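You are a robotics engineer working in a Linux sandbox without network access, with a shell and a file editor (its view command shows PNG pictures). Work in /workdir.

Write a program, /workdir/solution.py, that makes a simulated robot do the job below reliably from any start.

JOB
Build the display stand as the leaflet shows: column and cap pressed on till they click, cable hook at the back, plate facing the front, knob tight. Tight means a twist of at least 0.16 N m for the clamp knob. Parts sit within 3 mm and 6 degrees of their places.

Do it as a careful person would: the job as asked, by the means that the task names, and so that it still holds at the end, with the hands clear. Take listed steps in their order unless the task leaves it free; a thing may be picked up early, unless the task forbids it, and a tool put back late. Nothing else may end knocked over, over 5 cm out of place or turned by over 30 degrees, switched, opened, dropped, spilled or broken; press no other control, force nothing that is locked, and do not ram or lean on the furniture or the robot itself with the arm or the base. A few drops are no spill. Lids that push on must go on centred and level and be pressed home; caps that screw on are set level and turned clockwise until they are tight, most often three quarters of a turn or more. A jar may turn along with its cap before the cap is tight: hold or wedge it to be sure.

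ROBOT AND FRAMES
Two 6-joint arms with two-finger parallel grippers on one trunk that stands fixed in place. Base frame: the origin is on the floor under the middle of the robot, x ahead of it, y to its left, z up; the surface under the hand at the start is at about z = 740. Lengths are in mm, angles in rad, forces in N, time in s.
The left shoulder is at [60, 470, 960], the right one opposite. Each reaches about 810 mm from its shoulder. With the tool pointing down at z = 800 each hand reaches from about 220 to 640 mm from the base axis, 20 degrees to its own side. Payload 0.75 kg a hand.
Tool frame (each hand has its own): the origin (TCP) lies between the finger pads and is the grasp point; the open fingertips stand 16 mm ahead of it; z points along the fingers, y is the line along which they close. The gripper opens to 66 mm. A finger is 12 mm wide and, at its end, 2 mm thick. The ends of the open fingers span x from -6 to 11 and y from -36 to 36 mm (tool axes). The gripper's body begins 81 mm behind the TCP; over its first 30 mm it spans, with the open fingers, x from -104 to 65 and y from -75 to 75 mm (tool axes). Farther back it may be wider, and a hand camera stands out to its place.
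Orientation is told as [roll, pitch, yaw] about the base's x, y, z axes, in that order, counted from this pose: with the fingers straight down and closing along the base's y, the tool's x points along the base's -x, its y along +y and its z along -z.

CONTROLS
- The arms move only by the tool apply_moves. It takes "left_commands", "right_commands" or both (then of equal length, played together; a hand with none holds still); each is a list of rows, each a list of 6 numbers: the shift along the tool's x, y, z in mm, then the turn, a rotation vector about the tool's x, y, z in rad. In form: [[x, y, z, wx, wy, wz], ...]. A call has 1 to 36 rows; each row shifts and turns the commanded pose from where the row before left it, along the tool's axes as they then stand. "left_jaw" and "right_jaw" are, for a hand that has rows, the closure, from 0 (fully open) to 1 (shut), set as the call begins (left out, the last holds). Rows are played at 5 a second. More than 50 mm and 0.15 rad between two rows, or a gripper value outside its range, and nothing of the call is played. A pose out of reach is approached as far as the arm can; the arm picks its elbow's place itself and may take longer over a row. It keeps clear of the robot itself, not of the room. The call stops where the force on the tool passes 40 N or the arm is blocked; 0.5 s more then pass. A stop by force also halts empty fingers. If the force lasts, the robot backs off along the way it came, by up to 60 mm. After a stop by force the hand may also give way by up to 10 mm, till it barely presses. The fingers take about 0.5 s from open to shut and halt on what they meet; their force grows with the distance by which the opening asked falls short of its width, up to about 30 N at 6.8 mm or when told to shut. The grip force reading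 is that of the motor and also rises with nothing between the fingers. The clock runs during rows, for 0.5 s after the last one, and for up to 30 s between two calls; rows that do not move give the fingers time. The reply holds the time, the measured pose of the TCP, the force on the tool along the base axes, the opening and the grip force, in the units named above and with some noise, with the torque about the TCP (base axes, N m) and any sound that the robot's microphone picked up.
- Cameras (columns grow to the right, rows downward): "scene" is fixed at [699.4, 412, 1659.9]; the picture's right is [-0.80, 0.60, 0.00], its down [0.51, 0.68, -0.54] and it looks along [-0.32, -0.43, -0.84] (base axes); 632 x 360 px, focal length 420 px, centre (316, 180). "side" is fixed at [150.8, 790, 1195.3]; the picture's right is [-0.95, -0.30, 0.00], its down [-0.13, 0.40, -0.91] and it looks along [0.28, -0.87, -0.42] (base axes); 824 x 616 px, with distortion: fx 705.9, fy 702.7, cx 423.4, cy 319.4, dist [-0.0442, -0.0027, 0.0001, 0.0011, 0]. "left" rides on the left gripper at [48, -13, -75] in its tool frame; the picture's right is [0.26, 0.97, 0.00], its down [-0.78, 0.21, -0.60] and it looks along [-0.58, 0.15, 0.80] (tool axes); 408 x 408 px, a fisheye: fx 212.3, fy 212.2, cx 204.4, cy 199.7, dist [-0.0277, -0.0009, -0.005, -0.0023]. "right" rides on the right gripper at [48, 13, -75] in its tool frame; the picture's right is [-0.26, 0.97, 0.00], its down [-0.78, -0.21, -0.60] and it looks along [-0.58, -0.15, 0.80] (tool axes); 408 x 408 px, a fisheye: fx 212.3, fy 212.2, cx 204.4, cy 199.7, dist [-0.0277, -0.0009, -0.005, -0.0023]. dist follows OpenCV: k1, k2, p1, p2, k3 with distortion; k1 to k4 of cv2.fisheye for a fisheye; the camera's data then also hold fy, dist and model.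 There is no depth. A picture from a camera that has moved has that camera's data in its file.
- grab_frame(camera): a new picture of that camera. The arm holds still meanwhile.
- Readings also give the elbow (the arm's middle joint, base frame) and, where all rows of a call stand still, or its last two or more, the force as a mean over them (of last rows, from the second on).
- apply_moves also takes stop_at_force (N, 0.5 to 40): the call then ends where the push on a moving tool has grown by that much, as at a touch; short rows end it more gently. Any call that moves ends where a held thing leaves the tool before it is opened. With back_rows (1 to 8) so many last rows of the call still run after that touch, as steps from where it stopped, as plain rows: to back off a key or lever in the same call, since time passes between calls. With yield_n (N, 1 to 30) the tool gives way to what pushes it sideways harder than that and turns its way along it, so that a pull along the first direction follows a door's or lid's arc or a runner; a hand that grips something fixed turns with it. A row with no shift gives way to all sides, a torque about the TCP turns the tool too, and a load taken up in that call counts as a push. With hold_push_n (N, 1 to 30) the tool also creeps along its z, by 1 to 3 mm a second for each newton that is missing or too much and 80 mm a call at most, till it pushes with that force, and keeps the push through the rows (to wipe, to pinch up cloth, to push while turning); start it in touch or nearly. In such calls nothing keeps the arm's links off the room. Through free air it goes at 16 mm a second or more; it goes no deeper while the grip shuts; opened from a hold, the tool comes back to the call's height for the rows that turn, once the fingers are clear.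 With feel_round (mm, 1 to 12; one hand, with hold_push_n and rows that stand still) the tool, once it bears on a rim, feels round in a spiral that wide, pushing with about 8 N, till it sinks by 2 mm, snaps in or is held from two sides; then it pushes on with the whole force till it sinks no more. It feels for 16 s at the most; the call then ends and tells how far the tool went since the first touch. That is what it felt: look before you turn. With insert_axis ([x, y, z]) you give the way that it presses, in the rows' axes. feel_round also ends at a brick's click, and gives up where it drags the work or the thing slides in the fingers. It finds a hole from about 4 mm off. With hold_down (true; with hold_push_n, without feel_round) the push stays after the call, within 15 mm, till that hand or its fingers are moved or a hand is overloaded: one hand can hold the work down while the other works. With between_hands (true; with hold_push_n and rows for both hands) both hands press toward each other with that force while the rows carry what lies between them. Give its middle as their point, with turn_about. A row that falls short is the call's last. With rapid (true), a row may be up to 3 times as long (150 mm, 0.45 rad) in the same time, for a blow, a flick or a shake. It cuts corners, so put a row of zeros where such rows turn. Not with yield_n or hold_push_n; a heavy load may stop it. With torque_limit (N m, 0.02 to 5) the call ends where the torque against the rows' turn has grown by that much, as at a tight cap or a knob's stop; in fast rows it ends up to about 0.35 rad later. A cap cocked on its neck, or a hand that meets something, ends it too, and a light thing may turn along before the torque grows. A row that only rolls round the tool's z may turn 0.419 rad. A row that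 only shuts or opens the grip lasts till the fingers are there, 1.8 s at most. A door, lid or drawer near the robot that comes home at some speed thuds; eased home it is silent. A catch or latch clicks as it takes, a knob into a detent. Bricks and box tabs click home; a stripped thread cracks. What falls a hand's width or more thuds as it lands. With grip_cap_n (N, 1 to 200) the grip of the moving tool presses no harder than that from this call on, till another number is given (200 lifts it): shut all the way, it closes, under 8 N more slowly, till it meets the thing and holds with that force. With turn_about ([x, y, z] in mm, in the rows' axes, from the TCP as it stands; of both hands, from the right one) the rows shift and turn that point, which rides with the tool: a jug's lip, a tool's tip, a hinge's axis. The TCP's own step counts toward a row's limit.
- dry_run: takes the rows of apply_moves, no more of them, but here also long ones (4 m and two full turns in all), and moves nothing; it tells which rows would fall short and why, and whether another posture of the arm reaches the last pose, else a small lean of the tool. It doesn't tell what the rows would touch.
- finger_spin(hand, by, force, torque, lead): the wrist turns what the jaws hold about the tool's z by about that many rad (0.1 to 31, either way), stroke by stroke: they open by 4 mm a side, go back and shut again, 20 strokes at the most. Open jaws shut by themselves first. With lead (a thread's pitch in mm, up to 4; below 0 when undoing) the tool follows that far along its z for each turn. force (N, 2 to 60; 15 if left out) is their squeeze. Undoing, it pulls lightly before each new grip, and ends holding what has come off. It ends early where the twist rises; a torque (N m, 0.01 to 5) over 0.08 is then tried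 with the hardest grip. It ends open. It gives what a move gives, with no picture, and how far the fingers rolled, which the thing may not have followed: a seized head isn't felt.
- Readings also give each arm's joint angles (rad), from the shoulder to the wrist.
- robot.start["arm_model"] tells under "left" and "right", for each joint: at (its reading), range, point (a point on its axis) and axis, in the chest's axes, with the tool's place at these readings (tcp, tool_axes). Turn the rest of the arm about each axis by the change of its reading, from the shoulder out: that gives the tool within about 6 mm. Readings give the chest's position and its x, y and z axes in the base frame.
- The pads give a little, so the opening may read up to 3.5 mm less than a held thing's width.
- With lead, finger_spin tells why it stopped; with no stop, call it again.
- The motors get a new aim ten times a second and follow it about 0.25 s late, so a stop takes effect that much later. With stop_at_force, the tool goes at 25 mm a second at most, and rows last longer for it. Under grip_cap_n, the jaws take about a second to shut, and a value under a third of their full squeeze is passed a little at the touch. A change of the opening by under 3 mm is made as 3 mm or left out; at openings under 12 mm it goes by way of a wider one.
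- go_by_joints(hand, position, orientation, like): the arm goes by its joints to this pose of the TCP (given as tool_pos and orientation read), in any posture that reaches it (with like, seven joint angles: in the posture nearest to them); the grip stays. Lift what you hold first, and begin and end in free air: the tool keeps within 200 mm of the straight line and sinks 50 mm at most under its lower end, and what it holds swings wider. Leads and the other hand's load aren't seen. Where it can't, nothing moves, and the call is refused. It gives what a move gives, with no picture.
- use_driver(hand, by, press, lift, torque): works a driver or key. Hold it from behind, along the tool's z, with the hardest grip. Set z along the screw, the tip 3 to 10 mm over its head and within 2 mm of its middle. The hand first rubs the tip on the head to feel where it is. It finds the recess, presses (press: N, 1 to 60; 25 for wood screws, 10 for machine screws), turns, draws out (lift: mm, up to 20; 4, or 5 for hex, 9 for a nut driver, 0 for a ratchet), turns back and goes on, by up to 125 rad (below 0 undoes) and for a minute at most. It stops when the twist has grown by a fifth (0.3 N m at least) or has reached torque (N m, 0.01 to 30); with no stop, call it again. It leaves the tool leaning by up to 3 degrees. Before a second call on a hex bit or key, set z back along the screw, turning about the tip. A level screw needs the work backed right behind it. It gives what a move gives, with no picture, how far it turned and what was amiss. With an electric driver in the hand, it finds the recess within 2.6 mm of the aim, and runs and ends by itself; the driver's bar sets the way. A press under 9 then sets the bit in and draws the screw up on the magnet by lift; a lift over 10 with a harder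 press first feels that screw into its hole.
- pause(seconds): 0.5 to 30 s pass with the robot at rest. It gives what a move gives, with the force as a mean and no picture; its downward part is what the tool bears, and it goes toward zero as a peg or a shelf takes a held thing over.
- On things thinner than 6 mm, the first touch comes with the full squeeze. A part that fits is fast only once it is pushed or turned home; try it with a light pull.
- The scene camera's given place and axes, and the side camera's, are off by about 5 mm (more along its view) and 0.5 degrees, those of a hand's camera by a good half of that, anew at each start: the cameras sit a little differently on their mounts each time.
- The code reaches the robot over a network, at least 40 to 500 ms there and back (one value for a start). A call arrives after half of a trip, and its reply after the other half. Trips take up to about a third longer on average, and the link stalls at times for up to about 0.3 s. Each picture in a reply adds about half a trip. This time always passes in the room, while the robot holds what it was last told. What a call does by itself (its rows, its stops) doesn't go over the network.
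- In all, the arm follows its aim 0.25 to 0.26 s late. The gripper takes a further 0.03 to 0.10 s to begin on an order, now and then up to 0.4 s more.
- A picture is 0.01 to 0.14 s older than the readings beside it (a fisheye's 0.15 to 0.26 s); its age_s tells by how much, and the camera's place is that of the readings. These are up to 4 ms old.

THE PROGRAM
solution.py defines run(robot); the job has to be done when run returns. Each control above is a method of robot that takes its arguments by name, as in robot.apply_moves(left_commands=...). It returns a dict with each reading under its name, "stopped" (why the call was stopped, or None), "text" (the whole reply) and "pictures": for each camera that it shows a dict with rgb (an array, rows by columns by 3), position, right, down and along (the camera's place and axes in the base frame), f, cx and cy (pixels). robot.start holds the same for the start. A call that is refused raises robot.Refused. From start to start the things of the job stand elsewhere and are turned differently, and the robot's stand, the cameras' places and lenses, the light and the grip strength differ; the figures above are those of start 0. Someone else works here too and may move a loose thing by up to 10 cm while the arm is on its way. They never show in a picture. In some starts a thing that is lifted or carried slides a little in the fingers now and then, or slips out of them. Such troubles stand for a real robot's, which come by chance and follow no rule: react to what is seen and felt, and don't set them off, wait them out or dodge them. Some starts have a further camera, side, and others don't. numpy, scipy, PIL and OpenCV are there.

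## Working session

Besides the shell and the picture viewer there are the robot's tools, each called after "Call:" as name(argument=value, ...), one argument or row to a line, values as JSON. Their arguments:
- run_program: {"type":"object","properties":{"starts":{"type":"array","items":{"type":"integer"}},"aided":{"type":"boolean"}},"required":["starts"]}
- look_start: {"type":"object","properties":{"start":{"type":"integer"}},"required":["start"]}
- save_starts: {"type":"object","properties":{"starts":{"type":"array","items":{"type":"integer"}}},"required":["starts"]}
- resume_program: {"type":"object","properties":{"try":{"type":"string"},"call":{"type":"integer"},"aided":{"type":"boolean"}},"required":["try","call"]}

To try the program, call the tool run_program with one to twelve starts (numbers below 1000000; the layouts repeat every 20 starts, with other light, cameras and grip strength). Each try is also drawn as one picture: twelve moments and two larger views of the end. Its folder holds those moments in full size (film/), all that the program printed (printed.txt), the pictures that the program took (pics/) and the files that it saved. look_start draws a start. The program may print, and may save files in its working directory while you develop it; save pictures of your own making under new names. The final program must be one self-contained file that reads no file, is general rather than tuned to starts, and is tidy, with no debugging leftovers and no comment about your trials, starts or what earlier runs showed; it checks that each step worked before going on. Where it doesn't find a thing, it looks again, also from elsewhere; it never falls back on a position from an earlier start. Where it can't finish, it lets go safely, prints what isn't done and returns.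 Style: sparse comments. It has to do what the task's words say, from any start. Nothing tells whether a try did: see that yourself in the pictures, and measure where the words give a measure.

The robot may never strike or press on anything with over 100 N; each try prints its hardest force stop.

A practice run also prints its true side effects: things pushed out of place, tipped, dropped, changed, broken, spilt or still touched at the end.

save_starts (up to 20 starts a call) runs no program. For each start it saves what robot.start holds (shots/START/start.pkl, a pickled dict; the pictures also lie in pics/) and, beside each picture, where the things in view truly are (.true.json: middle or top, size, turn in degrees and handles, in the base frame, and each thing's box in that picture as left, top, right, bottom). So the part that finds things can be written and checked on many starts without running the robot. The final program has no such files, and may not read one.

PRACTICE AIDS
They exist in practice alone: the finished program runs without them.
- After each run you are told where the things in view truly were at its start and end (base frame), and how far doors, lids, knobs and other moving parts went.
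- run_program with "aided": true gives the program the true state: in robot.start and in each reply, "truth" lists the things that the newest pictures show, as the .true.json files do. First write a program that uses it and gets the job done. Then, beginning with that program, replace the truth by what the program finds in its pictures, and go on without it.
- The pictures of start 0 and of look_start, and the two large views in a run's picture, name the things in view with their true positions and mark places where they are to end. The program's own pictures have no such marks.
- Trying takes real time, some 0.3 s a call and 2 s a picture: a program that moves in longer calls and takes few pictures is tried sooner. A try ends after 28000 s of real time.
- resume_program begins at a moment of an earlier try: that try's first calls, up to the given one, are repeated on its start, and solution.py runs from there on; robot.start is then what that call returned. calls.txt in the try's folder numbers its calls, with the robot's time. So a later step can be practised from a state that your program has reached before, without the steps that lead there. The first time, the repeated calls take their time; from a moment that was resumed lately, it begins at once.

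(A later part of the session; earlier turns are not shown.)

```bash
cd /workdir; cat src/view.py src/belief.py src/arm.py
```

```text
# Pictures

LENS_CIRCLE = 1.055


class View:
    """One picture of a hand's fisheye camera; its node is the camera's pose in the room."""

    def __init__(self, picture, node, mount, width):
        self.rgb = np.ascontiguousarray(picture["rgb"])
        self.image = self.rgb.astype(np.float32)
        self.f = np.array([picture["f"], picture["fy"]])
        self.c = np.array([picture["cx"], picture["cy"]])
        self.dist = [float(k) for k in picture["dist"]]
        self.node, self.mount, self.width = node, mount, width
        self.screens = []

    def project(self, P):
        x, y, z = np.moveaxis(P, -1, 0)
        r = np.sqrt(x * x + y * y + 1e-12)
        t = np.arctan2(r, z)
        scale = t * self.stretch(t) / r
        return np.stack([v * scale * f + c for v, f, c in zip((x, y), self.f.tolist(), self.c.tolist())], -1)

    def stretch(self, angle):
        k, t2 = self.dist, np.minimum(angle, 1.3) ** 2
        return 1 + t2 * (k[0] + t2 * (k[1] + t2 * (k[2] + t2 * k[3])))

    def rays(self, uv):
        xy = (np.asarray(uv, float) - self.c) / self.f
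        t = rd = norm(xy) + 1e-9
        for _ in range(6):
            t = rd / self.stretch(t)
        return np.concatenate([xy * (np.sin(t) / rd)[..., None], np.cos(t)[..., None]], -1)

    def inside(self, uv, border=4):
        framed = ((uv > border) & (uv < np.array(self.rgb.shape[1::-1]) - 1 - border)).all(-1)
        return framed & (norm(uv - self.c) < LENS_CIRCLE * self.f[0] - border)

    def sample(self, uv, image):
        flat = uv.reshape(-1, 2).astype(np.float32)
        count = len(flat)
        flat = np.concatenate([flat, np.zeros((1024 - count % 1024, 2), np.float32)])
        out = cv2.remap(image, flat.reshape(-1, 1024, 2), None, cv2.INTER_LINEAR, borderMode=cv2.BORDER_REPLICATE)
        return out.reshape((len(flat),) + image.shape[2:])[:count].reshape(uv.shape[:-1] + image.shape[2:])

    def behind_hand(self, P, margin=1.2):
        """Which points, given in the camera's frame, the gripper hides."""
        Q, eye = apply(self.mount, P), self.mount[:3, 3]
        hidden = unit(Q - eye)[:, 2] < 0.07
        for s in (1, -1):
            flip, shift = np.array([1, s, 1]), np.array([0, self.width / 2, 0])
            hidden |= FINGER.blocked(Q * flip - shift, eye * flip - shift, margin)
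        return hidden

    def hidden(self, P, others):
        """Which points, given in the camera's frame, are out of view."""
        hidden = ~self.inside(self.project(P))
        hidden[~hidden] = self.behind_hand(P[~hidden])
        for shape, T in self.screens + list(others):
            X = inv(T) @ self.node.T
            Q, eye = apply(X, P), X[:3, 3]
            share = np.clip((Q - eye) @ (shape.centre - eye) / (dot(Q - eye, Q - eye) + 1e-9), 0, 1)
            near = ~hidden & (norm(eye + share[:, None] * (Q - eye) - shape.centre) < shape.reach)
            if near.any():
                hidden[near] = shape.blocked(Q[near], eye)
        return hidden

    def edges(self, shape, X, others=(), spacing=3.0):
        """The visible edge points of a shape whose pose in the camera's frame is X."""
        eye = inv(X)[:3, 3]
        near = max(norm(eye - shape.centre) - 0.5 * shape.reach, 60)
        found = shape.outline(eye, max(1, int(round(spacing * near / self.f[0] / shape.step))))
        P = apply(X, found[0] + 0.5 * found[2])
        keep = self.inside(self.project(P)) if others is None else ~self.hidden(P, others)
        return [column[keep] for column in found]

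    def linearise(self, X, p, t, m):
        """Pixel places, outward pixel normals, and the pixels gained along these by small moves of the shape."""
        pc = apply(X, p)
        uv = self.project(pc)
        J = np.stack([(self.project(pc + 0.01 * e) - uv) / 0.01 for e in X[:3, :3].T], -1)
        d = unit(np.einsum("nij,nj->ni", J, t))
        n = np.c_[d[:, 1], -d[:, 0]]
        n *= np.where(dot(n, np.einsum("nij,nj->ni", J, m)) < 0, -1, 1)[:, None]
        g = np.einsum("ni,nij->nj", n, J)
        return uv, n, np.c_[g, np.cross(p, g)]

    def search(self, uv, n, spread):
        """The offset of the likeliest picture edge near each point, and its strength from 0 to 1."""
        reach = np.ceil(2.2 * spread + 0.5) + 1
        s = np.arange(-reach, reach + 0.01, 0.5)
        sideways = np.array([-1.5, -0.5, 0.5, 1.5])[:, None] * np.c_[-n[:, 1], n[:, 0]][:, None, None]
        colour = self.sample(uv[:, None, None] + s[:, None, None] * n[:, None, None] + sideways, self.image).mean(2)
        step = norm(colour[:, 3:] - colour[:, :-3]) / np.sqrt(3)
        level = (colour[:, 3:] + colour[:, :-3]).mean(-1) / 2
        strength = (step ** 2 / (step ** 2 + (3.0 + 0.08 * level) ** 2))[:, 1:-1]
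        s = ((s[3:] + s[:-3]) / 2)[1:-1]
        a, b, c = step[:, :-2], step[:, 1:-1], step[:, 2:]
        merit = np.where((b >= a) & (b > c), strength * b ** 0.3, 0) * np.exp(-0.5 * (s / (1.3 * spread)) ** 2)
        k = np.arange(len(uv)), merit.argmax(1)
        offset = s[k[1]] + 0.25 * np.clip((a[k] - c[k]) / np.minimum(a[k] - 2 * b[k] + c[k], -1e-6), -1, 1)
        return offset, strength[k] * (merit[k] > 0)


# Estimation: one Kalman filter over the arms' errors, the cameras and the things

STATES = 6 * 56
# How far from its expected place an edge is sought in each round of a fit, in pixels; at 0, hints are followed.
FINE, HINTED = (2.5, 2, 1.5, 1.2, 1, 1), (0, 0, 3, 2.5, 2, 1.5, 1, 1)


def spread_of(shift, turn):
    return np.r_[np.broadcast_to(shift, 3), np.broadcast_to(turn, 3)]


PLAY = dict.fromkeys(TURNS, spread_of(0.6, 0.02))
PLAY.update(column=spread_of(0.2, 0.004), arm=spread_of(0.5, 0.016), plate=spread_of(0.7, 0.035))


class Guess:
    """A pose, and how it changes with the filter's state."""

    def __init__(self, T, J=np.zeros((6, STATES))):
        self.T, self.J = T, J

    def __matmul__(self, other):
        other = other if isinstance(other, Guess) else Guess(other)
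        return Guess(self.T @ other.T, adjoint(inv(other.T)) @ self.J + other.J)

    def inverse(self):
        return Guess(inv(self.T), -adjoint(self.T) @ self.J)


class Node:
    """A pose that is known only roughly."""

    def __init__(self, belief, guess, sigma):
        self.belief = belief
        self.index = min(set(range(STATES // 6)) - set(belief.nodes))
        self.slot = slice(6 * self.index, 6 * self.index + 6)
        belief.nodes[self.index] = self
        self.become(guess, sigma)

    def become(self, guess, sigma):
        guess = guess if isinstance(guess, Guess) else Guess(guess)
        P, k = self.belief.P, self.slot
        cross = guess.J @ P
        own = cross @ guess.J.T + np.diag(np.square(sigma))
        P[k], P[:, k] = cross, cross.T
        P[k, k] = own
        self.T = guess.T.copy()

    def loosen(self, sigma, pivot=pose()):
        A = adjoint(pivot)
        self.belief.P[self.slot, self.slot] += A @ np.diag(np.square(sigma)) @ A.T

    def fade(self, rest, sigma, keep):
        """Lets the estimate slip back toward a pose round which it scatters by sigma."""
        faded = Guess(moved(rest, keep * difference(rest, self.T)), keep * self.guess().J)
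        self.become(faded, sigma * np.sqrt(1 - keep ** 2))

    def guess(self):
        J = np.zeros((6, STATES))
        J[:, self.slot] = np.eye(6)
        return Guess(self.T, J)

    def nudge(self, d):
        self.T = moved(self.T, d)

    def forget(self):
        self.become(self.T, np.zeros(6))
        del self.belief.nodes[self.index]


class Offsets(Node):
    """Six joint offsets, kept where other nodes keep their pose."""

    def nudge(self, d):
        self.T = self.T + d


class Thing(Node):
    """A part, with its pose counted from its parent: the room (None), a hand or another part."""

    def __init__(self, belief, kind, guess, sigma, parent=None):
        super().__init__(belief, guess, sigma)
        self.kind, self.shape, self.parent = kind, SHAPES[kind], parent
        self.rest = None

    def rest_at(self, T):
        """Takes it that the part sits on its parent at this pose, with some play."""
        self.rest = T
        self.become(T, PLAY[self.kind])

    def place(self):
        return self.parent.place() @ self.guess() if self.parent else self.guess()

    def where(self):
        return self.parent.where() @ self.T if self.parent else self.T

    def root(self):
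        return self.parent.root() if isinstance(self.parent, Thing) else self

    def hand_to(self, parent, sigma):
        place = self.place()
        self.become(parent.place().inverse() @ place if parent else place, sigma)
        self.parent = parent


class Sight:
    """The edges of a shape in one view."""

    def __init__(self, view, shape, place, others=None):
        self.view, self.shape, self.place, self.others = view, shape, place, others
        self.score = self.count = self.support = 0.0
        self.hint = None

    def guess(self):
        return self.view.node.guess().inverse() @ self.place()

    def floor(self, X):
        eye = inv(X)[:3, 3]
        N = np.diag([0.0] * 3 + [0.004 ** 2] * 3)
        N[:3, :3] = (0.1 + 0.0008 * norm(eye)) ** 2 * np.eye(3) + 0.003 ** 2 * np.outer(eye, eye)
        return N

    def search(self, uv, n, spread):
        return self.view.search(uv, n, spread)

    def measure(self, X, spread, fresh):
        if not spread:
            H = np.diag(spread_of(1, 1e4)) * (self.hint is not None)
            return H, H @ difference(X, X if self.hint is None else self.hint)
        if fresh:
            others = self.others and [(thing.shape, thing.where()) for thing in self.others]
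            self.found = self.view.edges(self.shape, X, others)
        p, t, m, w, contour = self.found
        uv, n, J = self.view.linearise(X, p, t, m)
        offset, strength = self.search(uv, n, spread)
        self.count = w.sum()
        self.support = np.sum(w * strength * np.exp(-0.5 * (offset / 0.8) ** 2))
        self.score = self.support / (self.count + 3)
        weight = w * strength ** 2 / (1 + (offset / (0.6 * spread)) ** 2) ** 2 / spread ** 2
        J = np.c_[J, contour]
        H, b = J.T @ (J * weight[:, None]), J.T @ (weight * offset)
        # The last column lets blur thicken or thin the whole outline a little.
        gain = H[:6, 6] / (H[6, 6] + 1 / 0.25 ** 2)
        return H[:6, :6] - np.outer(gain, H[6, :6]), b[:6] - gain * b[6]


class Tie:
    """The knowledge that a pose equals a given one, within sigma along each of its axes."""

    def __init__(self, guess, T, sigma):
        self.guess, self.T, self.H = guess, T, np.diag(1 / np.square(sigma))

    def floor(self, X):
        return np.zeros((6, 6))

    def measure(self, X, spread, fresh):
        return self.H, self.H @ difference(X, self.T)


def diagonal(blocks):
    M = np.zeros((6 * len(blocks),) * 2)
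    for i, B in enumerate(blocks):
        M[6 * i:6 * i + 6, 6 * i:6 * i + 6] = B
    return M


class Belief:
    def __init__(self):
        self.P = np.zeros((STATES, STATES))
        self.nodes = {}

    def save(self):
        return self.P.copy(), [(node, node.T) for node in self.nodes.values()]

    def restore(self, saved):
        self.P = saved[0].copy()
        for node, T in saved[1]:
            node.T = T

    def covariance(self, guess):
        return guess.J @ self.P @ guess.J.T

    def sigma(self, guess):
        return np.sqrt(np.diag(self.covariance(guess)))

    def update(self, clues, spreads=FINE):
        """Moves the estimates till they agree with the clues: sights and ties."""
        if not clues:
            return
        before = [(node, node.T) for node in self.nodes.values()]
        shift, slack = np.zeros(STATES), np.zeros(6 * len(clues))
        for index, spread in enumerate(spreads):
            guesses = [clue.guess() for clue in clues]
            J = np.concatenate([g.J for g in guesses])
            N = diagonal([clue.floor(g.T) for clue, g in zip(clues, guesses)])
            found = [clue.measure(moved(g.T, own), spread, index % 2 == 0)
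                     for clue, g, own in zip(clues, guesses, slack.reshape(-1, 6))]
            H, b = diagonal([f[0] for f in found]), np.concatenate([f[1] for f in found])
            gain = self.P @ J.T
            K = np.linalg.inv(np.eye(len(b)) + H @ (J @ gain + N))
            pull = K @ (H @ (J @ shift + slack) + b)
            shift, slack = gain @ pull, N @ pull
            for node, T in before:
                node.T = T
                node.nudge(shift[node.slot])
        P = self.P - gain @ K @ H @ gain.T
        self.P = (P + P.T) / 2

    def absorb(self, sights, spreads=FINE, least=0.33):
        """Updates by those sights that fit well, and returns them."""
        saved = self.save()
        while sights:
            self.update(sights, spreads)
            good = [s for s in sights if s.score >= least]
            if all(s in good or s.count < 8 for s in sights):
                return good
            self.restore(saved)
            sights = good
        return []


# One arm: its calibration and its moves

DRIFT = spread_of(0.5, 0.003)
FRICTION_LAG = np.array([0.005, 0.013, 0.007, 0.003, 0.002, 0.003])
SCATTER = np.array([0.002, 0.003, 0.003, 0.008, 0.006, 0.008])
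STIFFNESS = np.array([70.0, 160.0, 200.0, 55.0, 75.0, 28.0])
OPEN = 66.0
# The middle of the pads, and the end of the shut fingers
PAD, TIP = np.array([3.0, 0.0, 10.0]), np.array([3.3, 0.0, 15.7])


def camera_pose(picture):
    axes = np.c_[picture["right"], picture["down"], picture["along"]]
    return pose(picture["position"], Rotation.from_matrix(axes).as_matrix())


class Arm:
    def __init__(self, robot, belief, name):
        self.robot, self.belief, self.name = robot, belief, name
        self.root = pose(shoulder(name) - 127 * UP)
        self.offsets = Offsets(belief, np.zeros(6), np.full(6, 0.027))
        self.base = Node(belief, self.root, spread_of(2.5, 0.006))
        self.flange = Node(belief, pose([-1, 0.3, 0]), spread_of(1.5, 0.008))
        self.drift = Node(belief, pose(), DRIFT)
        self.reading = None
        self.note(robot.start)
        self.command = self.reading
        self.given_mount = inv(self.reading) @ camera_pose(robot.start["pictures"][name])
        self.mount = Node(belief, self.given_mount, spread_of([2.3, 2.3, 4.5], 0.006))
        self.bias, self.lag = np.zeros(6), FRICTION_LAG.copy()
        self.doubt = np.array([np.diag([0.006, 0.25 * lag]) ** 2 for lag in FRICTION_LAG])
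        self.partner = self.held = self.held_width = None
        self.heard, self.calibrated = "", False
        self.calibrate(robot.start["pictures"][name])

    def note(self, reply):
        value = {key[len(self.name) + 1:]: v for key, v in reply.items() if key.startswith(self.name + "_")}
        self.set_reading(pose(value["tool_pos"], Rotation.from_euler("xyz", value["orientation"]).as_matrix() @ DOWN))
        self.angles = np.delete(np.array(value["joint angles"], float), 2)
        self.width, self.twist = value["width"], value["moment"][2]

    def set_reading(self, T):
        if self.reading is not None:
            d = difference(self.reading, T)
            self.drift.fade(pose(), DRIFT, np.exp(-(norm(d[:3]) + 150 * norm(d[3:])) / 250))
        self.reading = T

    def call(self, control, **options):
        reply = getattr(self.robot, control)(**options)
        for arm in (self, self.partner):
            arm.note(reply)
        self.heard += " ".join(line for line in reply["text"].splitlines() if line.startswith("heard"))
        return reply

    # The true pose of the tool

    def place(self):
        q = self.angles + self.offsets.T
        T = forward(self.name, q)
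        J = np.zeros((6, STATES))
        J[:, self.offsets.slot] = difference(T, forward(self.name, q + 1e-5 * np.eye(6))).T / 1e-5
        rest = inv(self.root) @ self.reading @ inv(forward(self.name, self.angles))
        return self.base.guess() @ rest @ Guess(T, J) @ self.flange.guess() @ self.drift.guess()

    def where(self):
        return self.links(self.q)[1]

    @property
    def q(self):
        return inverse(self.name, self.reading, self.angles)

    def links(self, q):
        fore, tool = self.base.T @ inv(self.root) @ np.array(links(self.name, q + self.offsets.T))
        return fore, tool @ self.flange.T @ self.drift.T

    def solve(self, G, near=None):
        """The joint readings at which the tool is truly at the poses G."""
        T = self.root @ inv(self.base.T) @ G @ inv(self.flange.T @ self.drift.T)
        return inverse(self.name, T, near) - self.offsets.T

    def calibrate(self, picture):
        """Finds where the camera sits on the hand, if a picture shows the fingers well enough."""
        sight = Sight(View(picture, self.mount, pose(), self.width), finger_edges(self.width), lambda: Guess(pose()))
        before = self.belief.save()
        best = 0.8, before
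        for shift in sorted(itertools.product(range(-2, 3), range(-2, 3), range(-3, 4)), key=norm):
            sight.hint = inv(self.mount.T @ pose(np.multiply(shift, [3, 3, 4.5])))
            self.belief.update([sight], HINTED + (1, 1))
            best = max(best, (sight.score, self.belief.save()), key=lambda b: b[0])
            self.belief.restore(before)
            if best[0] > 0.85 and norm(shift) > 1:
                break
        self.belief.restore(best[1])
        self.calibrated = best[1] is not before

    def picture(self):
        picture = self.robot.grab_frame(camera=self.name)["pictures"][self.name]
        self.set_reading(camera_pose(picture) @ inv(self.given_mount))
        if not self.calibrated and not self.held:
            self.calibrate(picture)
        node = Node(self.belief, self.place() @ self.mount.guess(), spread_of(0.05, 0.0004))
        return View(picture, node, self.mount.T, self.width)

    # Moves

    def play(self, poses, opening=None, check=True, **options):
        """Commands these poses, one a row. Returns why the robot stopped, or None."""
        poses = np.concatenate([line(a, b, 48, 0.41 if norm(difference(a, b)[:5]) < 1e-7 else 0.145)
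                                for a, b in zip([self.command, *poses], poses)])
        if opening is not None:
            options[self.name + "_jaw"] = float(np.clip(1 - opening / OPEN, 0, 1))
        for part in np.array_split(poses, (len(poses) + 35) // 36):
            rows = difference(np.concatenate([[self.command], part[:-1]]), part).round(7)
            reply = self.call("apply_moves", **{self.name + "_commands": rows.tolist()}, **options)
            stopped = reply["stopped"] or ("out of reach" if "out of reach" in reply["text"] else None)
            self.command = self.reading if stopped else part[-1]
            if check and self.lost_hold():
                raise Trouble(f"the {self.held.kind} slipped out of the fingers")
            if stopped:
                return stopped
        return None

    def lost_hold(self):
        return self.held is not None and self.width < self.held_width - 8

    def follow(self, path, opening=None, learn=True, **options):
        """Runs through joint readings, leading each moving joint by its friction, then lets the joints rest."""
        side = np.clip(np.diff(np.vstack([self.q, path]), axis=0) / 0.0006, -1, 1)
        lead = path + self.bias + side * self.lag
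        self.doubt[:, 0, 0] += min(0.001 + 0.015 * norm((path[-1] - self.q)[:5]), 0.007) ** 2
        self.doubt[:, 1, 1] += (0.03 * FRICTION_LAG) ** 2
        stopped = self.play(forward(self.name, np.vstack([lead, lead[-1], path[-1] + self.bias])), opening, **options)
        if learn and not stopped:
            self.learn(np.clip(path[-1] - self.q, -0.02, 0.02), side[-1])
        return stopped

    def learn(self, short, side):
        """Adapts each joint's sag and friction to how far it fell short, coming from the given side."""
        H = np.c_[np.ones(6), side]
        spread = dot(self.doubt, H[:, None])
        gain = spread * ((np.abs(side) == 1) / (dot(H, spread) + SCATTER ** 2))[:, None]
        self.bias = np.clip(self.bias + gain[:, 0] * short, -0.04, 0.04)
        self.lag = np.clip(self.lag + gain[:, 1] * short, 0.5 * FRICTION_LAG, 1.8 * FRICTION_LAG)
        self.doubt -= gain[:, :, None] * spread[:, None]

    def straight(self, G, step=8.0, **options):
        return self.follow(self.chain(line(self.where(), G, step)), **options)

    def chain(self, poses, near=None):
        path = [self.q if near is None else near]
        for G in poses:
            path.append(self.solve(G, path[-1]))
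        return np.array(path[1:])

    def settle(self, G, tolerance, point=PAD, tries=3):
        """Corrects the tool's pose till a point of it is within the tolerance; height counts for less."""
        for attempt in range(tries + 1):
            T = self.where()
            error = norm((apply(G, point) - apply(T, point)) * [1, 1, 0.5])
            turn = norm(difference(T, G)[3:])
            if (error < tolerance and turn < 0.02) or attempt == tries:
                return error
            goal = pose(apply(G, point), T[:3, :3]) @ pose(-point) if turn < 0.012 else G
            self.follow(self.solve(goal, self.q)[None])

    def deflection(self, q, force, point=np.zeros(3)):
        """How far the soft joints must be commanded past q for a point of the tool to exert a force."""
        spots = apply(forward(self.name, q + 1e-5 * np.r_[np.zeros((1, 6)), np.eye(6)]), point)
        return (spots[1:] - spots[0]) @ force / 1e-5 / 1000 / STIFFNESS

    def exert(self, G, forces, point=np.zeros(3), **options):
        """Aims at the pose G while pushing with each of the forces in turn, one a row."""
        q = self.solve(G, self.q)
        return self.play(forward(self.name, np.array([q + self.bias + self.deflection(q, f, point) for f in forces])),
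                         **options)

    def relax(self):
        self.play(line(self.command, forward(self.name, self.q + self.bias), 10))

    def roll(self, angle, step, **options):
        turns = np.linspace(0, angle, int(abs(angle) / step) + 2)[1:]
        return self.play(self.command @ pose(R=rz(turns)), **options)

    def grip(self, opening):
        self.play([self.command] * 3, opening)

    def feel_for_hole(self):
        down = (-UP @ self.where()[:3, :3]).tolist()
        self.call("apply_moves", **{self.name + "_commands": [[0] * 6] * 2}, hold_push_n=4, feel_round=3.5, insert_axis=down)
        self.command = self.reading
```

```bash
cd /workdir; cat src/room.py src/find.py
```

```text
# Keeping clear of things

FAR = 30.0
FLOOR = block(-500, 1500, -1500, 1500, 0, TABLE)
PLATFORM = block(-200, 185, -600, 600, 700, 836)
FOREARM = block(0, FORE + 25, -32, 32, -32, 32)
JAWS = block(-25, 30, -60, 60, -80, 16)


class Cloud:
    """Points on a body, each with a margin, in small groups."""

    def __init__(self, points, margins, cell=30.0, size=16):
        group = np.unique(np.floor(points / cell), axis=0, return_inverse=True)[1].ravel()
        members = [np.flatnonzero(group == g) for g in range(group.max() + 1)]
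        index = np.array([np.resize(m[i:i + size], size) for m in members for i in range(0, len(m), size)])
        self.points, self.margins = points[index], np.broadcast_to(margins, len(points))[index]
        self.centres = self.points.mean(1)
        self.radii = (norm(self.points - self.centres[:, None]) + self.margins).max(1)

    def gap(self, poses, obstacles, limit=FAR):
        """For each pose of the body, its distance from the obstacles, up to the limit."""
        best = np.full(len(poses), float(limit))
        for shape, T in obstacles:
            local = inv(T) @ poses
            outside = np.clip(np.abs(apply(local, self.centres) - shape.centre) - shape.half, 0, None)
            i, j = np.nonzero(norm(outside) < self.radii + limit)
            if len(i):
                np.minimum.at(best, i, (shape.distance(apply(local[i], self.points[j])) - self.margins[j]).min(1))
        return best


def finger_cloud():
    fine, coarse = FINGER.skin(4), FINGER.skin(9)
    return np.r_[fine[fine[:, 2] > -10], coarse[coarse[:, 2] <= -10]]


FINGER_POINTS, GRIPPER_POINTS = finger_cloud(), GRIPPER.skin(12)
FOREARM_CLOUD = Cloud(np.outer(np.arange(0, FORE + 1, 20), [1, 0, 0]), 36.0)
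SKINS = {kind: shape.skin(6) for kind, shape in SHAPES.items() if kind != "board"}


def hand_cloud(width, held=None):
    """The hand with its fingers this far apart, and the part that it holds."""
    finger = FINGER_POINTS + [0, width / 2, 0]
    points = np.r_[finger, finger * [1, -1, 1], GRIPPER_POINTS]
    margins = np.clip(-points[:, 2] / 16, 0, 6)
    if held:
        skin = apply(held.T, SKINS[held.kind])
        points, margins = np.r_[points, skin], np.r_[margins, np.zeros(len(skin))]
    return Cloud(points, margins)


empty_hand = functools.cache(hand_cloud)


def bodies(arm):
    fore, tool = arm.links(arm.q)
    return [(GRIPPER, tool), (JAWS, tool), (FOREARM, fore)]


class Room:
    def __init__(self):
        self.things, self.fixtures = [], []
        self.random = np.random.default_rng(0)

    def obstacles(self, skip=()):
        things = [(t.shape, t.where()) for t in self.things if t not in skip and t.root().parent is None]
        return [(FLOOR, pose()), (PLATFORM, pose())] + self.fixtures + things

    def gap(self, arm, q, cloud, obstacles, limit=FAR):
        fore, tool = arm.links(q)
        return np.minimum(cloud.gap(tool, obstacles, limit), FOREARM_CLOUD.gap(fore, obstacles, limit))

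    def route(self, arm, goal, cloud, margin=20.0):
        """Joint readings, a row apart, that lead to the goal through free air."""
        obstacles = self.obstacles() + bodies(arm.partner)
        ends = np.array([arm.q, goal])
        tools = arm.links(ends)[1]
        room_at_ends = self.gap(arm, ends, cloud, obstacles)
        known = {}

        def free(i, j):
            if (i, j) not in known:
                path = joint_line(arm.name, stops[i], stops[j], 14, 0.1)
                away = [norm(difference(T, arm.links(path)[1]) * spread_of(1, 100)) for T in tools]
                need = np.minimum(margin, np.min(room_at_ends[:, None] - 1 + margin / 100 * np.array(away), 0))
                known[i, j] = (self.gap(arm, path, cloud, obstacles) >= need).all()
            return known[i, j]

        stops = list(ends)
        for extra in (0, 10, 30, 60):
            while len(stops) < 2 + extra:
                share = self.random.choice([0, 1, self.random.random()])
                T = forward(arm.name, ends[0] + share * (ends[1] - ends[0]))
                T[:3, 3] += self.random.normal(size=3) * extra + UP * self.random.uniform(20, 200)
                T[:2, 3] += unit((shoulder(arm.name) - T[:3, 3])[:2]) * self.random.uniform(0, 120)
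                q = inverse(arm.name, T, ends[0] + share * (ends[1] - ends[0]))
                if np.isfinite(strain(q)):
                    stops.append(q)
            length = norm((np.array(stops)[:, None] - stops) * [1, 1, 1, 0.5, 0.5, 0.3]) + 0.05
            ways = [(0, 1)] + [(0, i, 1) for i in range(2, len(stops))]
            ways += [(0, i, j, 1) for i, j in itertools.permutations(range(2, len(stops)), 2)]
            for way in sorted(ways, key=lambda w: length[w[:-1], w[1:]].sum()):
                legs = sorted(zip(way, way[1:]), key=lambda leg: min(leg))
                if all(known.get(leg, True) for leg in legs) and all(free(*leg) for leg in legs):
                    return np.concatenate([joint_line(arm.name, stops[i], stops[j]) for i, j in zip(way, way[1:])])
        if margin > 10:
            return self.route(arm, goal, cloud, margin / 2)
        raise Trouble(f"no free way for the {arm.name} arm")

    def travel(self, arm, goal, opening=None):
        if not np.isfinite(strain(goal, True)):
            raise Trouble(f"the {arm.name} arm cannot reach that far")
        path = self.route(arm, goal, hand_cloud(max(opening or 0, arm.width), arm.held))
        eased = np.vstack([(arm.q + path[0]) / 2, path[:-1], (3 * path[-1] + np.vstack([arm.q, path])[-2]) / 4, goal])
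        stopped = arm.follow(eased, opening)
        if stopped or np.abs(arm.q - goal).max() > 0.15:
            raise Trouble(f"the {arm.name} arm did not arrive ({stopped or 'other posture'})")

    def withdraw(self, arm):
        """Draws the hand straight out into free air."""
        T, cloud, obstacles = arm.where(), hand_cloud(arm.width, arm.held), self.obstacles()
        back, home = -T[:3, 2], unit((shoulder(arm.name) - T[:3, 3]) * [1, 1, 0])
        best = -np.inf, T
        for length, way in itertools.product((60, 90, 120), (back, UP, back + unit(back * [1, 1, 0]), back + home)):
            G = pose(length * unit(way)) @ T
            path = arm.chain(line(T, G, 5))
            gap = self.gap(arm, np.vstack([arm.q, path]), cloud, obstacles)
            merit = min(gap[-1], 15) + 5 * min(gap.min() - min(gap[0], 4), 0) - length / 30 - min(strain(path[-1]), 20)
            best = max(best, (merit, G), key=lambda b: b[0])
        arm.straight(best[1], learn=False)


def joint_line(hand, a, b, step=26.0, turn=0.12):
    T = forward(hand, a + np.linspace(0, 1, 9)[:, None] * (b - a))
    d = difference(T[:-1], T[1:])
    count = int(8 * max(norm(d[:, :3]).max() / step, norm(d[:, 3:]).max() / turn, np.abs(b - a).max() / 8 / 0.15)) + 1
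    return a + np.linspace(0, 1, count + 1)[1:, None] * (b - a)


# Finding things by their colours and outlines

TINT = {"board": "light", "foot": "dark", "boot": "dark", "cap": "dark", "arm": "dark", "spacer": "grey",
        "column": "pale", "clip": "red", "knob": "red", "plate": "blue", "washer": "gold"}
BAND = 12.0
ON_PEG = {"plate": pose([0, 0, 38.7], ry(0.055)), "washer": pose(8 * UP)}
LYING_LOOSE = spread_of([5, 5, 4], [0.1, 0.1, 0.08])
# How far a part may shift unnoticed
ON_GROUND, IN_HAND = spread_of([3, 3, 2], [0.02, 0.02, 0.06]), spread_of([2.5, 0.3, 2.5], [0.015, 0.06, 0.015])
PEGS = {"plate": block(-5, 5, -5, 5, 0, 60), "washer": block(-5, 5, -5, 5, 0, 8)}
WALL = block(-700, 700, 570, 700, -10, 700)
CELL = 3.0
MERIT = np.array([0.6, 0.2, 0.2])
RANDOM = np.random.default_rng(0)


def soft(x):
    return 0.5 + 0.5 * np.tanh(x / 2)


def tint_maps(image):
    """How far each pixel has each tint, judged against the green mat."""
    r, g, b = np.moveaxis(cv2.GaussianBlur(image, (0, 0), 0.8) + 4, -1, 0)
    ratios = np.log(np.stack([r / g, b / g, (r + g + b) / 3], -1))
    mat = ratios[(ratios[..., 0] < -0.16) & (ratios[..., 1] < -0.08) & (ratios[..., 2] > 4)]
    warm, cold, bright = np.moveaxis(ratios - (np.median(mat, 0) if len(mat) > 1500 else [-0.28, -0.22, 4.75]), -1, 0)
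    maps = {"green": soft((0.17 - warm) / 0.04) * soft((0.15 - cold) / 0.04),
            "red": soft((warm - 0.68) / 0.06) * soft((cold + 0.35) / 0.06),
            "blue": soft((cold - 0.2) / 0.03) * soft((cold - warm + 0.1) / 0.04),
            "gold": soft((-0.16 - cold) / 0.04) * soft((warm - 0.18) / 0.03) * soft((0.75 - warm) / 0.06)}
    plain = np.clip(1 - sum(maps.values()), 0, 1)
    for name, share in (("dark", -bright), ("grey", 0.3 - bright), ("pale", bright + 0.3), ("light", bright - 0.1)):
        maps[name] = plain * soft(share / 0.09)
    maps["grey"] += maps["green"] * soft((-0.25 - bright) / 0.07)
    return maps


def edge_field(image):
    """The strength of the edges from 0 to 1, as a vector at twice the angle of their normals."""
    smooth = cv2.GaussianBlur(image, (0, 0), 0.7)
    gy, gx = np.gradient(smooth, axis=(0, 1))
    field = cv2.GaussianBlur(np.stack([(gx * gx - gy * gy).mean(-1), 2 * (gx * gy).mean(-1)], -1), (0, 0), 0.7)
    return field / (norm(field) + (2.5 + 0.06 * smooth.mean(-1)) ** 2)[..., None]


class Scan:
    """A view prepared for searching, with the gripper and the given things blanked out."""

    def __init__(self, view, known=()):
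        self.view = view
        height, width = view.rgb.shape[:2]
        uv = np.stack(np.meshgrid(np.arange(1.5, width, 4), np.arange(1.5, height, 4)), -1)
        hidden = view.hidden(900 * view.rays(uv.reshape(-1, 2)), [(t.shape, t.where()) for t in known])
        hidden = cv2.resize(hidden.reshape(uv.shape[:2]).astype(np.float32), (width, height))
        self.clear = (hidden < 0.15).astype(np.float32)
        self.tints, self.field = tint_maps(view.image), edge_field(view.image) * self.clear[..., None]
        self.ready = {}

    def maps(self, kind):
        if kind not in self.ready:
            own = self.tints[TINT[kind]]
            other = {"board": self.tints["green"], "column": self.tints["dark"], "spacer": 1 - self.tints["dark"]}.get(kind, 1 - own)
            colours = [np.where(self.clear, own, 0.5), np.where(self.clear, other, 0.6)]
            self.ready[kind] = np.dstack([self.field, *colours]).astype(np.float32)
        return self.ready[kind]

    def at(self, points, image):
        """The image's values at points of the room, and how well these are seen."""
        P = apply(inv(self.view.node.T), points)
        uv = self.view.project(P)
        weight = self.view.sample(uv, self.clear) * self.view.inside(uv) * np.minimum(350 / norm(P), 1.2) ** 2
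        return self.view.sample(uv, image), weight

    def sees(self, kind, T):
        weight = self.at(apply(T, SPOTS[kind]), self.clear)[1]
        return weight.mean() * np.mean(weight > 0)


class Look:
    """How a kind of thing looks in one scan at about the pose T: its edges, and spots in and around it."""

    def __init__(self, scan, kind, T):
        self.view, self.maps = scan.view, scan.maps(kind)
        X = inv(self.view.node.T) @ T
        shape, eye = SHAPES[kind], inv(X)[:3, 3]
        p, t, m, weight, contour = shape.outline(eye, max(1, len(shape.axis) // 220))
        n = self.view.linearise(X, p, t, m)[1]
        self.normals = np.c_[n[:, 0] ** 2 - n[:, 1] ** 2, 2 * n[:, 0] * n[:, 1]] * (weight / weight.sum())[:, None]
        inside = SPOTS[kind][~shape.blocked(SPOTS[kind] + 1.5 * unit(eye - SPOTS[kind]), eye)]
        around = (p + 3 * norm(eye - p)[:, None] / self.view.f[0] * m)[contour]
        around = around[~shape.blocked(around + 700 * unit(around - eye), eye)]
        if kind == "column":
            inside, around = inside[inside[:, 2] > BAND + 2], inside[inside[:, 2] < BAND - 1]
        if kind == "board":
            out, depth = unit(m * [1, 1, 0]), np.resize([4, 8, 14, 22], (len(p), 1))
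            inside, around = p - depth * out, p + 0.8 * depth * out
        self.points = np.c_[np.r_[p, inside, around], np.ones(len(p) + len(inside) + len(around))].T.astype(np.float32)
        self.ends = len(p), len(p) + len(inside)

    def rate(self, T):
        """For each of the poses T, how well the edges, the colours inside and those around agree, from 0 to 1."""
        P = (inv(self.view.node.T) @ T)[:, :3].astype(np.float32) @ self.points
        edges, inside, around = np.split(self.view.sample(self.view.project(P.swapaxes(1, 2)), self.maps), self.ends, 1)
        colours = [part.sum(1) / max(part.shape[1], 1) for part in (inside[..., 2], around[..., 3])]
        along = edges[..., 0] * self.normals[:, 0] + edges[..., 1] * self.normals[:, 1]
        return np.stack([along.clip(0, None).sum(1), *colours], -1)


class Pattern:
    """The looks of a kind of thing in those scans that show it best."""

    def __init__(self, scans, kind, T, most=4):
        weights = np.array([scan.sees(kind, T) + 1e-6 for scan in scans])
        chosen = np.argsort(-weights)[:most]
        self.looks, self.weights = [Look(scans[i], kind, T) for i in chosen], weights[chosen]

    def rate(self, T):
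        return np.average([look.rate(T) for look in self.looks], 0, self.weights)

    def improve(self, guess, count=400, rounds=12):
        """Draws ever closer samples round a pose, given with its covariance. Returns the best pose and its merit."""
        T, spread = guess
        mean, stiffness = np.zeros(6), np.linalg.inv(spread)
        for _ in range(rounds):
            d = mean + RANDOM.normal(size=(count, 6)) @ np.linalg.cholesky(spread).T
            merit = self.rate(moved(T, d)) @ MERIT - 0.002 * dot(d @ stiffness, d)
            order = np.argsort(-merit)[:count // 14]
            mean, spread = d[order].mean(0), 0.75 * np.cov(d[order].T) + 0.25 * spread
        return moved(T, d[order[0]]), merit[order[0]]


def surface_spots(kind):
    points = SHAPES[kind].skin(4 if kind != "board" else 100)
    points = RANDOM.permutation(points[np.abs(SHAPES[kind].distance(points)) < 0.3])
    return np.r_[points[:110], points[points[:, 2] < BAND][:40 * (kind == "column")]]


SPOTS = {kind: surface_spots(kind) for kind in SHAPES}


def scout(sight, kind, scan, tries=1):
    """Gives a sight the pose that a wide search finds as its hint."""
    guess, camera = sight.guess(), sight.view.node
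    covariance = 2 * camera.belief.covariance(guess) + np.diag(spread_of(0.3, 0.003) ** 2)
    pattern = Pattern([scan], kind, camera.T @ guess.T)
    found = [pattern.improve((camera.T @ guess.T, covariance)) for _ in range(tries)]
    sight.hint = inv(camera.T) @ max(found, key=lambda f: f[1])[0]


def swung(scan, part):
    """The likeliest pose in the hand of a part that may have swung round between the pads."""
    hand, found = part.parent.where(), []
    A = adjoint(inv(part.T) @ pose(PAD))
    covariance = A @ np.diag(spread_of([4, 0.3, 4], [0.02, 0.08, 0.02]) ** 2) @ A.T
    for T in hand @ pose(PAD, ry(np.arange(-1.2, 1.21, 0.2))) @ pose(-PAD) @ part.T:
        found.append(Pattern([scan], part.kind, T).improve((T, covariance), 100, 4))
    return inv(hand) @ max(found, key=lambda f: f[1])[0]


def loose(T, point, sigma):
    """The pose T, with the covariance of shifts along the room's axes and turns about a point of the thing."""
    A = adjoint(inv(T) @ pose(apply(T, point)))
    return T, A @ np.diag(np.square(sigma)) @ A.T


class Border(Sight):
    """A sight of the board that, while it seeks far and wide, heeds only steps from cream to green."""

    def __init__(self, scan, board, others):
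        super().__init__(scan.view, board.shape, board.place, others)
        self.contrast = (scan.tints["green"] - scan.tints["light"]).astype(np.float32)

    def search(self, uv, n, spread):
        if spread < 3:
            return super().search(uv, n, spread)
        s = np.arange(-2.5 * spread - 2, 2.5 * spread + 2.1)
        side = self.view.sample(uv[:, None] + s[:, None] * n[:, None], self.contrast)
        step, s = ((side[:, 4:] - side[:, :-4]).clip(0, 2) / 2) ** 2, s[2:-2]
        k = (step * np.exp(-0.5 * (s / (1.5 * spread)) ** 2)).argmax(1)
        return s[k], step[np.arange(len(k)), k]


def mean_at(image, points, R):
    """For each cell of a plan view, the mean of its values at the points, turned by R round that cell."""
    cells = np.round((points @ R.T)[:, :2] / CELL).astype(int)
    half = np.abs(cells).max()
    kernel = np.zeros((2 * half + 1,) * 2, np.float32)
    np.add.at(kernel, tuple((cells + half).T), 1 / len(cells))
    return cv2.filter2D(image.astype(np.float32), -1, kernel)


def wedge(x, half_width):
    s = Shape()
    s.solid([[x - back, y, z] for y in (-half_width, half_width) for back, z in ((0, -8), (175, 262), (330, 262), (330, -8))])
    return s.done()


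def usual_rests(kind):
    return [ON_PEG[kind]] if kind in ON_PEG else RESTS[kind][:1 + (kind == "column")]


def all_rests(kind):
    return usual_rests(kind)[:kind in ON_PEG] + RESTS[kind][:1 if kind == "foot" else None]


class Scene(Room):
    """What is known of the things on the table."""

    def __init__(self, belief):
        super().__init__()
        self.belief = belief
        self.board = Thing(belief, "board", pose([470, -60, BOARD_TOP], rz(np.pi)), spread_of([70, 70, 0.3], [0.001, 0.001, 0.06]))
        self.things.append(self.board)

    def furnish(self):
        """Marks the leaflets behind the board and the wall beside it as things to keep clear of."""
        self.fixtures += [(shape, self.board.T) for shape in (wedge(-168, 285), wedge(-330, 700), WALL)]

    def parts(self, kind):
        return [t for t in self.things if t.kind == kind]

    def sight(self, view, thing):
        return Sight(view, thing.shape, thing.place, [t for t in self.things if t is not thing])

    def lose(self, thing):
        self.things.remove(thing)
        thing.forget()

    def ground(self, p):
        height = np.full(p.shape[:-1], TABLE)
        for thing, top in [(self.board, BOARD_TOP)] + [(foot, BOARD_TOP + FOOT_TOP) for foot in self.parts("foot")]:
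            height[thing.shape.distance(apply(inv(thing.T), lift(p[..., :2], top - 4))) < 0] = top
        return height

    def level(self, thing):
        """Where a part seems to lie flat on level ground, takes that for certain."""
        points = apply(thing.T, SKINS[thing.kind])
        under = np.full(1, BOARD_TOP) if thing.kind == "foot" else self.ground(points)
        for rest in RESTS[thing.kind]:
            turn = Rotation.align_vectors([UP], [thing.T[:3, :3] @ rest[2, :3]])[0]
            middle = apply(thing.T, MIDDLES[thing.kind])
            flat = pose(lift(middle[:2], under[0] + apply(rest, MIDDLES[thing.kind])[2]), turn.as_matrix()) @ pose(-middle) @ thing.T
            if np.ptp(under) == 0 and turn.magnitude() < 0.07 and norm(flat[:3, 3] - thing.T[:3, 3]) < 4:
                upright = pose(MIDDLES[thing.kind], rest[:3, :3].T)
                sigma = spread_of([99, 99, 0.3], [0.003, 0.003, 9])
                self.belief.update([Tie(lambda: thing.guess() @ upright, flat @ upright, sigma)], (1, 1))
                return

    def on_table(self, p):
        x, y, _ = np.moveaxis(apply(inv(self.board.T), p), -1, 0)
        return (-290 < x) & (x < 190) & (abs(y) < 560) & ((x > -160) | (abs(y) > 230))

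    def anchor(self, view):
        """Ties a view to the board, however far off its camera is read."""
        scan = Scan(view)
        sight = Border(scan, self.board, self.things[1:])
        spreads = (20, 18, 16, 12, 10, 8, 6, 4, 3, 2, 1.5, 1, 1)
        if self.belief.sigma(sight.guess())[:3].max() > 25:
            scout(sight, "board", scan, 3)
            spreads = (0, 0) + spreads
        return bool(self.belief.absorb([sight], spreads, 0.6))

    def refit(self, view, thing):
        """Fits a thing that may have shifted, with all that is on it. Returns the share of its edges that are seen."""
        before, scan, own = self.belief.save(), Scan(view), self.sight(view, thing)
        own.measure(own.guess().T, 1, True)
        best, expected = (0.0, 0.0, before), own.count
        for scale in (0.25, 1, 3):
            self.belief.restore(before)
            if thing.parent and scale > 1:
                thing.T, scale = swung(scan, thing), 1
            sigma, pivot = (IN_HAND, PAD) if thing.parent else (ON_GROUND, apply(thing.T, MIDDLES[thing.kind]))
            thing.loosen(scale * sigma * spread_of(1, min(1, 100 / thing.shape.reach)), inv(thing.T) @ pose(pivot))
            own = self.sight(view, thing)
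            sights = [own] + [self.sight(view, t) for t in self.things if t is not thing and t.root() is thing]
            if scale >= 1:
                scout(own, thing.kind, scan)
            good = self.belief.absorb(sights, HINTED if scale >= 1 else FINE)
            own.score *= min(1, own.count / (0.6 * expected + 1))
            merit = sum(s.support - 0.2 * s.count for s in good)
            if merit > 1.1 * best[0]:
                best = merit, max(s.score for s in good), self.belief.save()
            if scale >= 1 and best[1] > 0.55:
                break
        self.belief.restore(best[2])
        if best[1] and not thing.parent:
            self.level(thing)
        return best[1]

    def choose_fit(self, view, thing, poses):
        """Rests a thing at that one of the poses which the view bears out best. Returns the share of edges seen."""
        sight, first, merits = self.sight(view, thing), thing.rest, []
        for thing.T in poses:
            sight.measure(sight.guess().T, 1.5, True)
            merits.append(sight.support - 0.3 * sight.count)
        thing.rest_at(poses[np.argmax(merits)])
        if self.belief.absorb([sight], least=0.36):
            thing.rest = thing.T
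            return sight.score
        thing.rest_at(first)
        return 0.0

    def plan_view(self, scans, tint, height):
        """A grid this high over the ground, and the edges and the tint that the scans agree on there."""
        grid = np.stack(np.meshgrid(np.arange(-310, 211, CELL), np.arange(-580, 581, CELL), indexing="ij"), -1)
        points = apply(self.board.T, lift(grid, 0))
        points[..., 2] = ndimage.gaussian_filter(self.ground(points), 15 / CELL) + height
        seen = [scan.at(points, np.dstack([norm(scan.field), scan.tints[tint]])) for scan in scans]
        total = sum(weight for _, weight in seen)[..., None] + 0.5
        edges, own = np.moveaxis(sum(value * weight[..., None] for value, weight in seen) / total, -1, 0)
        return points, edges - ndimage.gaussian_filter(edges, 7 / CELL), own

    def guesses(self, scans, kind, rest, count):
        """Rough poses in which a kind of part may be lying in a given way."""
        shape, eye = SHAPES[kind], apply(inv(rest), 3000 * UP)
        p, _, m, _, contour = shape.outline(eye)
        rim, around = apply(rest, p), apply(rest, (p + 7 * m)[contour])
        hull = planes_of(apply(rest, shape.points)[:, :2])
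        around = around[(around[:, :2] @ hull[:, :2].T + hull[:, 2]).max(1) > 0]
        top = apply(rest, SKINS[kind][~shape.blocked(SKINS[kind] + unit(eye), eye)])
        height = np.percentile(rim[:, 2], 70)
        rim = rim[np.abs(rim[:, 2] - height) < 12]
        across = (rim - rim.mean(0))[:, :2] @ np.linalg.eigh(np.cov(rim[:, :2].T))[1][:, 0]
        tint, weight = TINT[kind], 0.2 if kind == "column" else 0.4
        if kind == "column" and height > 100:
            tint, top = "dark", 0.6 * top
        points, edges, own = self.plan_view(scans, tint, height)
        period = 2 * np.pi / (TURNS[kind] if abs(rest[2, 2]) > 0.99 else 1)
        turns = rz(np.linspace(0, period, int(period * norm(rim[:, :2]).max() / 6) + 1, endpoint=False))
        merit = np.array([np.minimum(mean_at(edges, rim[across > 0], R), mean_at(edges, rim[across <= 0], R))
                          + weight * (mean_at(own, top, R) - (1 + (tint == "gold")) * mean_at(own, around, R))
                          for R in turns]) * self.on_table(points)
        window = 1 + int(len(turns) / period / 2), 9, 9
        peaks = np.argwhere((merit > 0.04) & (merit == ndimage.maximum_filter(merit, window, mode="wrap")))
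        return [pose(points[i, j] - height * UP, self.board.T[:3, :3] @ turns[k]) @ rest
                for k, i, j in peaks[np.argsort(-merit[tuple(peaks.T)])][:count]]

    def polish(self, scans, kind, T, share, rounds):
        sigma = share * LYING_LOOSE * spread_of(1, min(1, 60 / SHAPES[kind].reach))
        return Pattern(scans, kind, T).improve(loose(T, MIDDLES[kind], sigma), 140, rounds)

    def add(self, kind, T, views):
        """Adds a part near the pose T and fits it to the views. Returns it, and the share of its edges that they show."""
        thing = Thing(self.belief, kind, pose(apply(T, MIDDLES[kind])), spread_of(3, 0.08))
        thing.become(thing.guess() @ (inv(thing.T) @ T), np.zeros(6))
        sights = [self.sight(view, thing) for view in views]
        self.belief.update(sights)
        self.things.append(thing)
        return thing, sum(s.support for s in sights) / (sum(s.count for s in sights) + 15)

    def overlaps(self, kind, T):
        return any((t.shape.distance(apply(inv(t.where()) @ T, SPOTS[kind])) < -1).mean() > 0.04
                   or norm(apply(T, MIDDLES[kind]) - apply(t.where(), MIDDLES[t.kind])) < 20 for t in self.things[1:])

    def find(self, kinds, views, rests, on_foot=False):
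        """Adds one part of each of the listed kinds that the views show. Returns the kinds still missing."""
        scans = [Scan(view, [t for t in self.things[1:] if not (on_foot and t.kind == "foot")]) for view in views]
        candidates = []
        for kind in dict.fromkeys(kinds):
            count = kinds.count(kind)
            rough = [self.polish(scans, kind, T, 0.6, 1) for rest in rests(kind) for T in self.guesses(scans, kind, rest, 5 + count)]
            for T, _ in sorted(rough, key=lambda r: -r[1])[:1 + count]:
                candidates.append((kind, *self.polish(scans, kind, self.polish(scans, kind, T, 1, 4)[0], 0.4, 4)))
        missing = list(kinds)
        for kind, T, merit in sorted(candidates, key=lambda c: -c[2]):
            if kind in missing and merit > 0.47 and not self.overlaps(kind, T):
                saved = self.belief.save()
                thing, share = self.add(kind, T, views)
                if merit + share > 1.0:
                    missing.remove(kind)
                    self.level(thing)
                    if kind in PEGS and abs(thing.T[2, 3] - BOARD_TOP - ON_PEG[kind][2, 3]) < 5:
                        self.fixtures.append((PEGS[kind], pose(lift(thing.T[:2, 3], BOARD_TOP))))
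                else:
                    self.lose(thing)
                    self.belief.restore(saved)
        return missing
```

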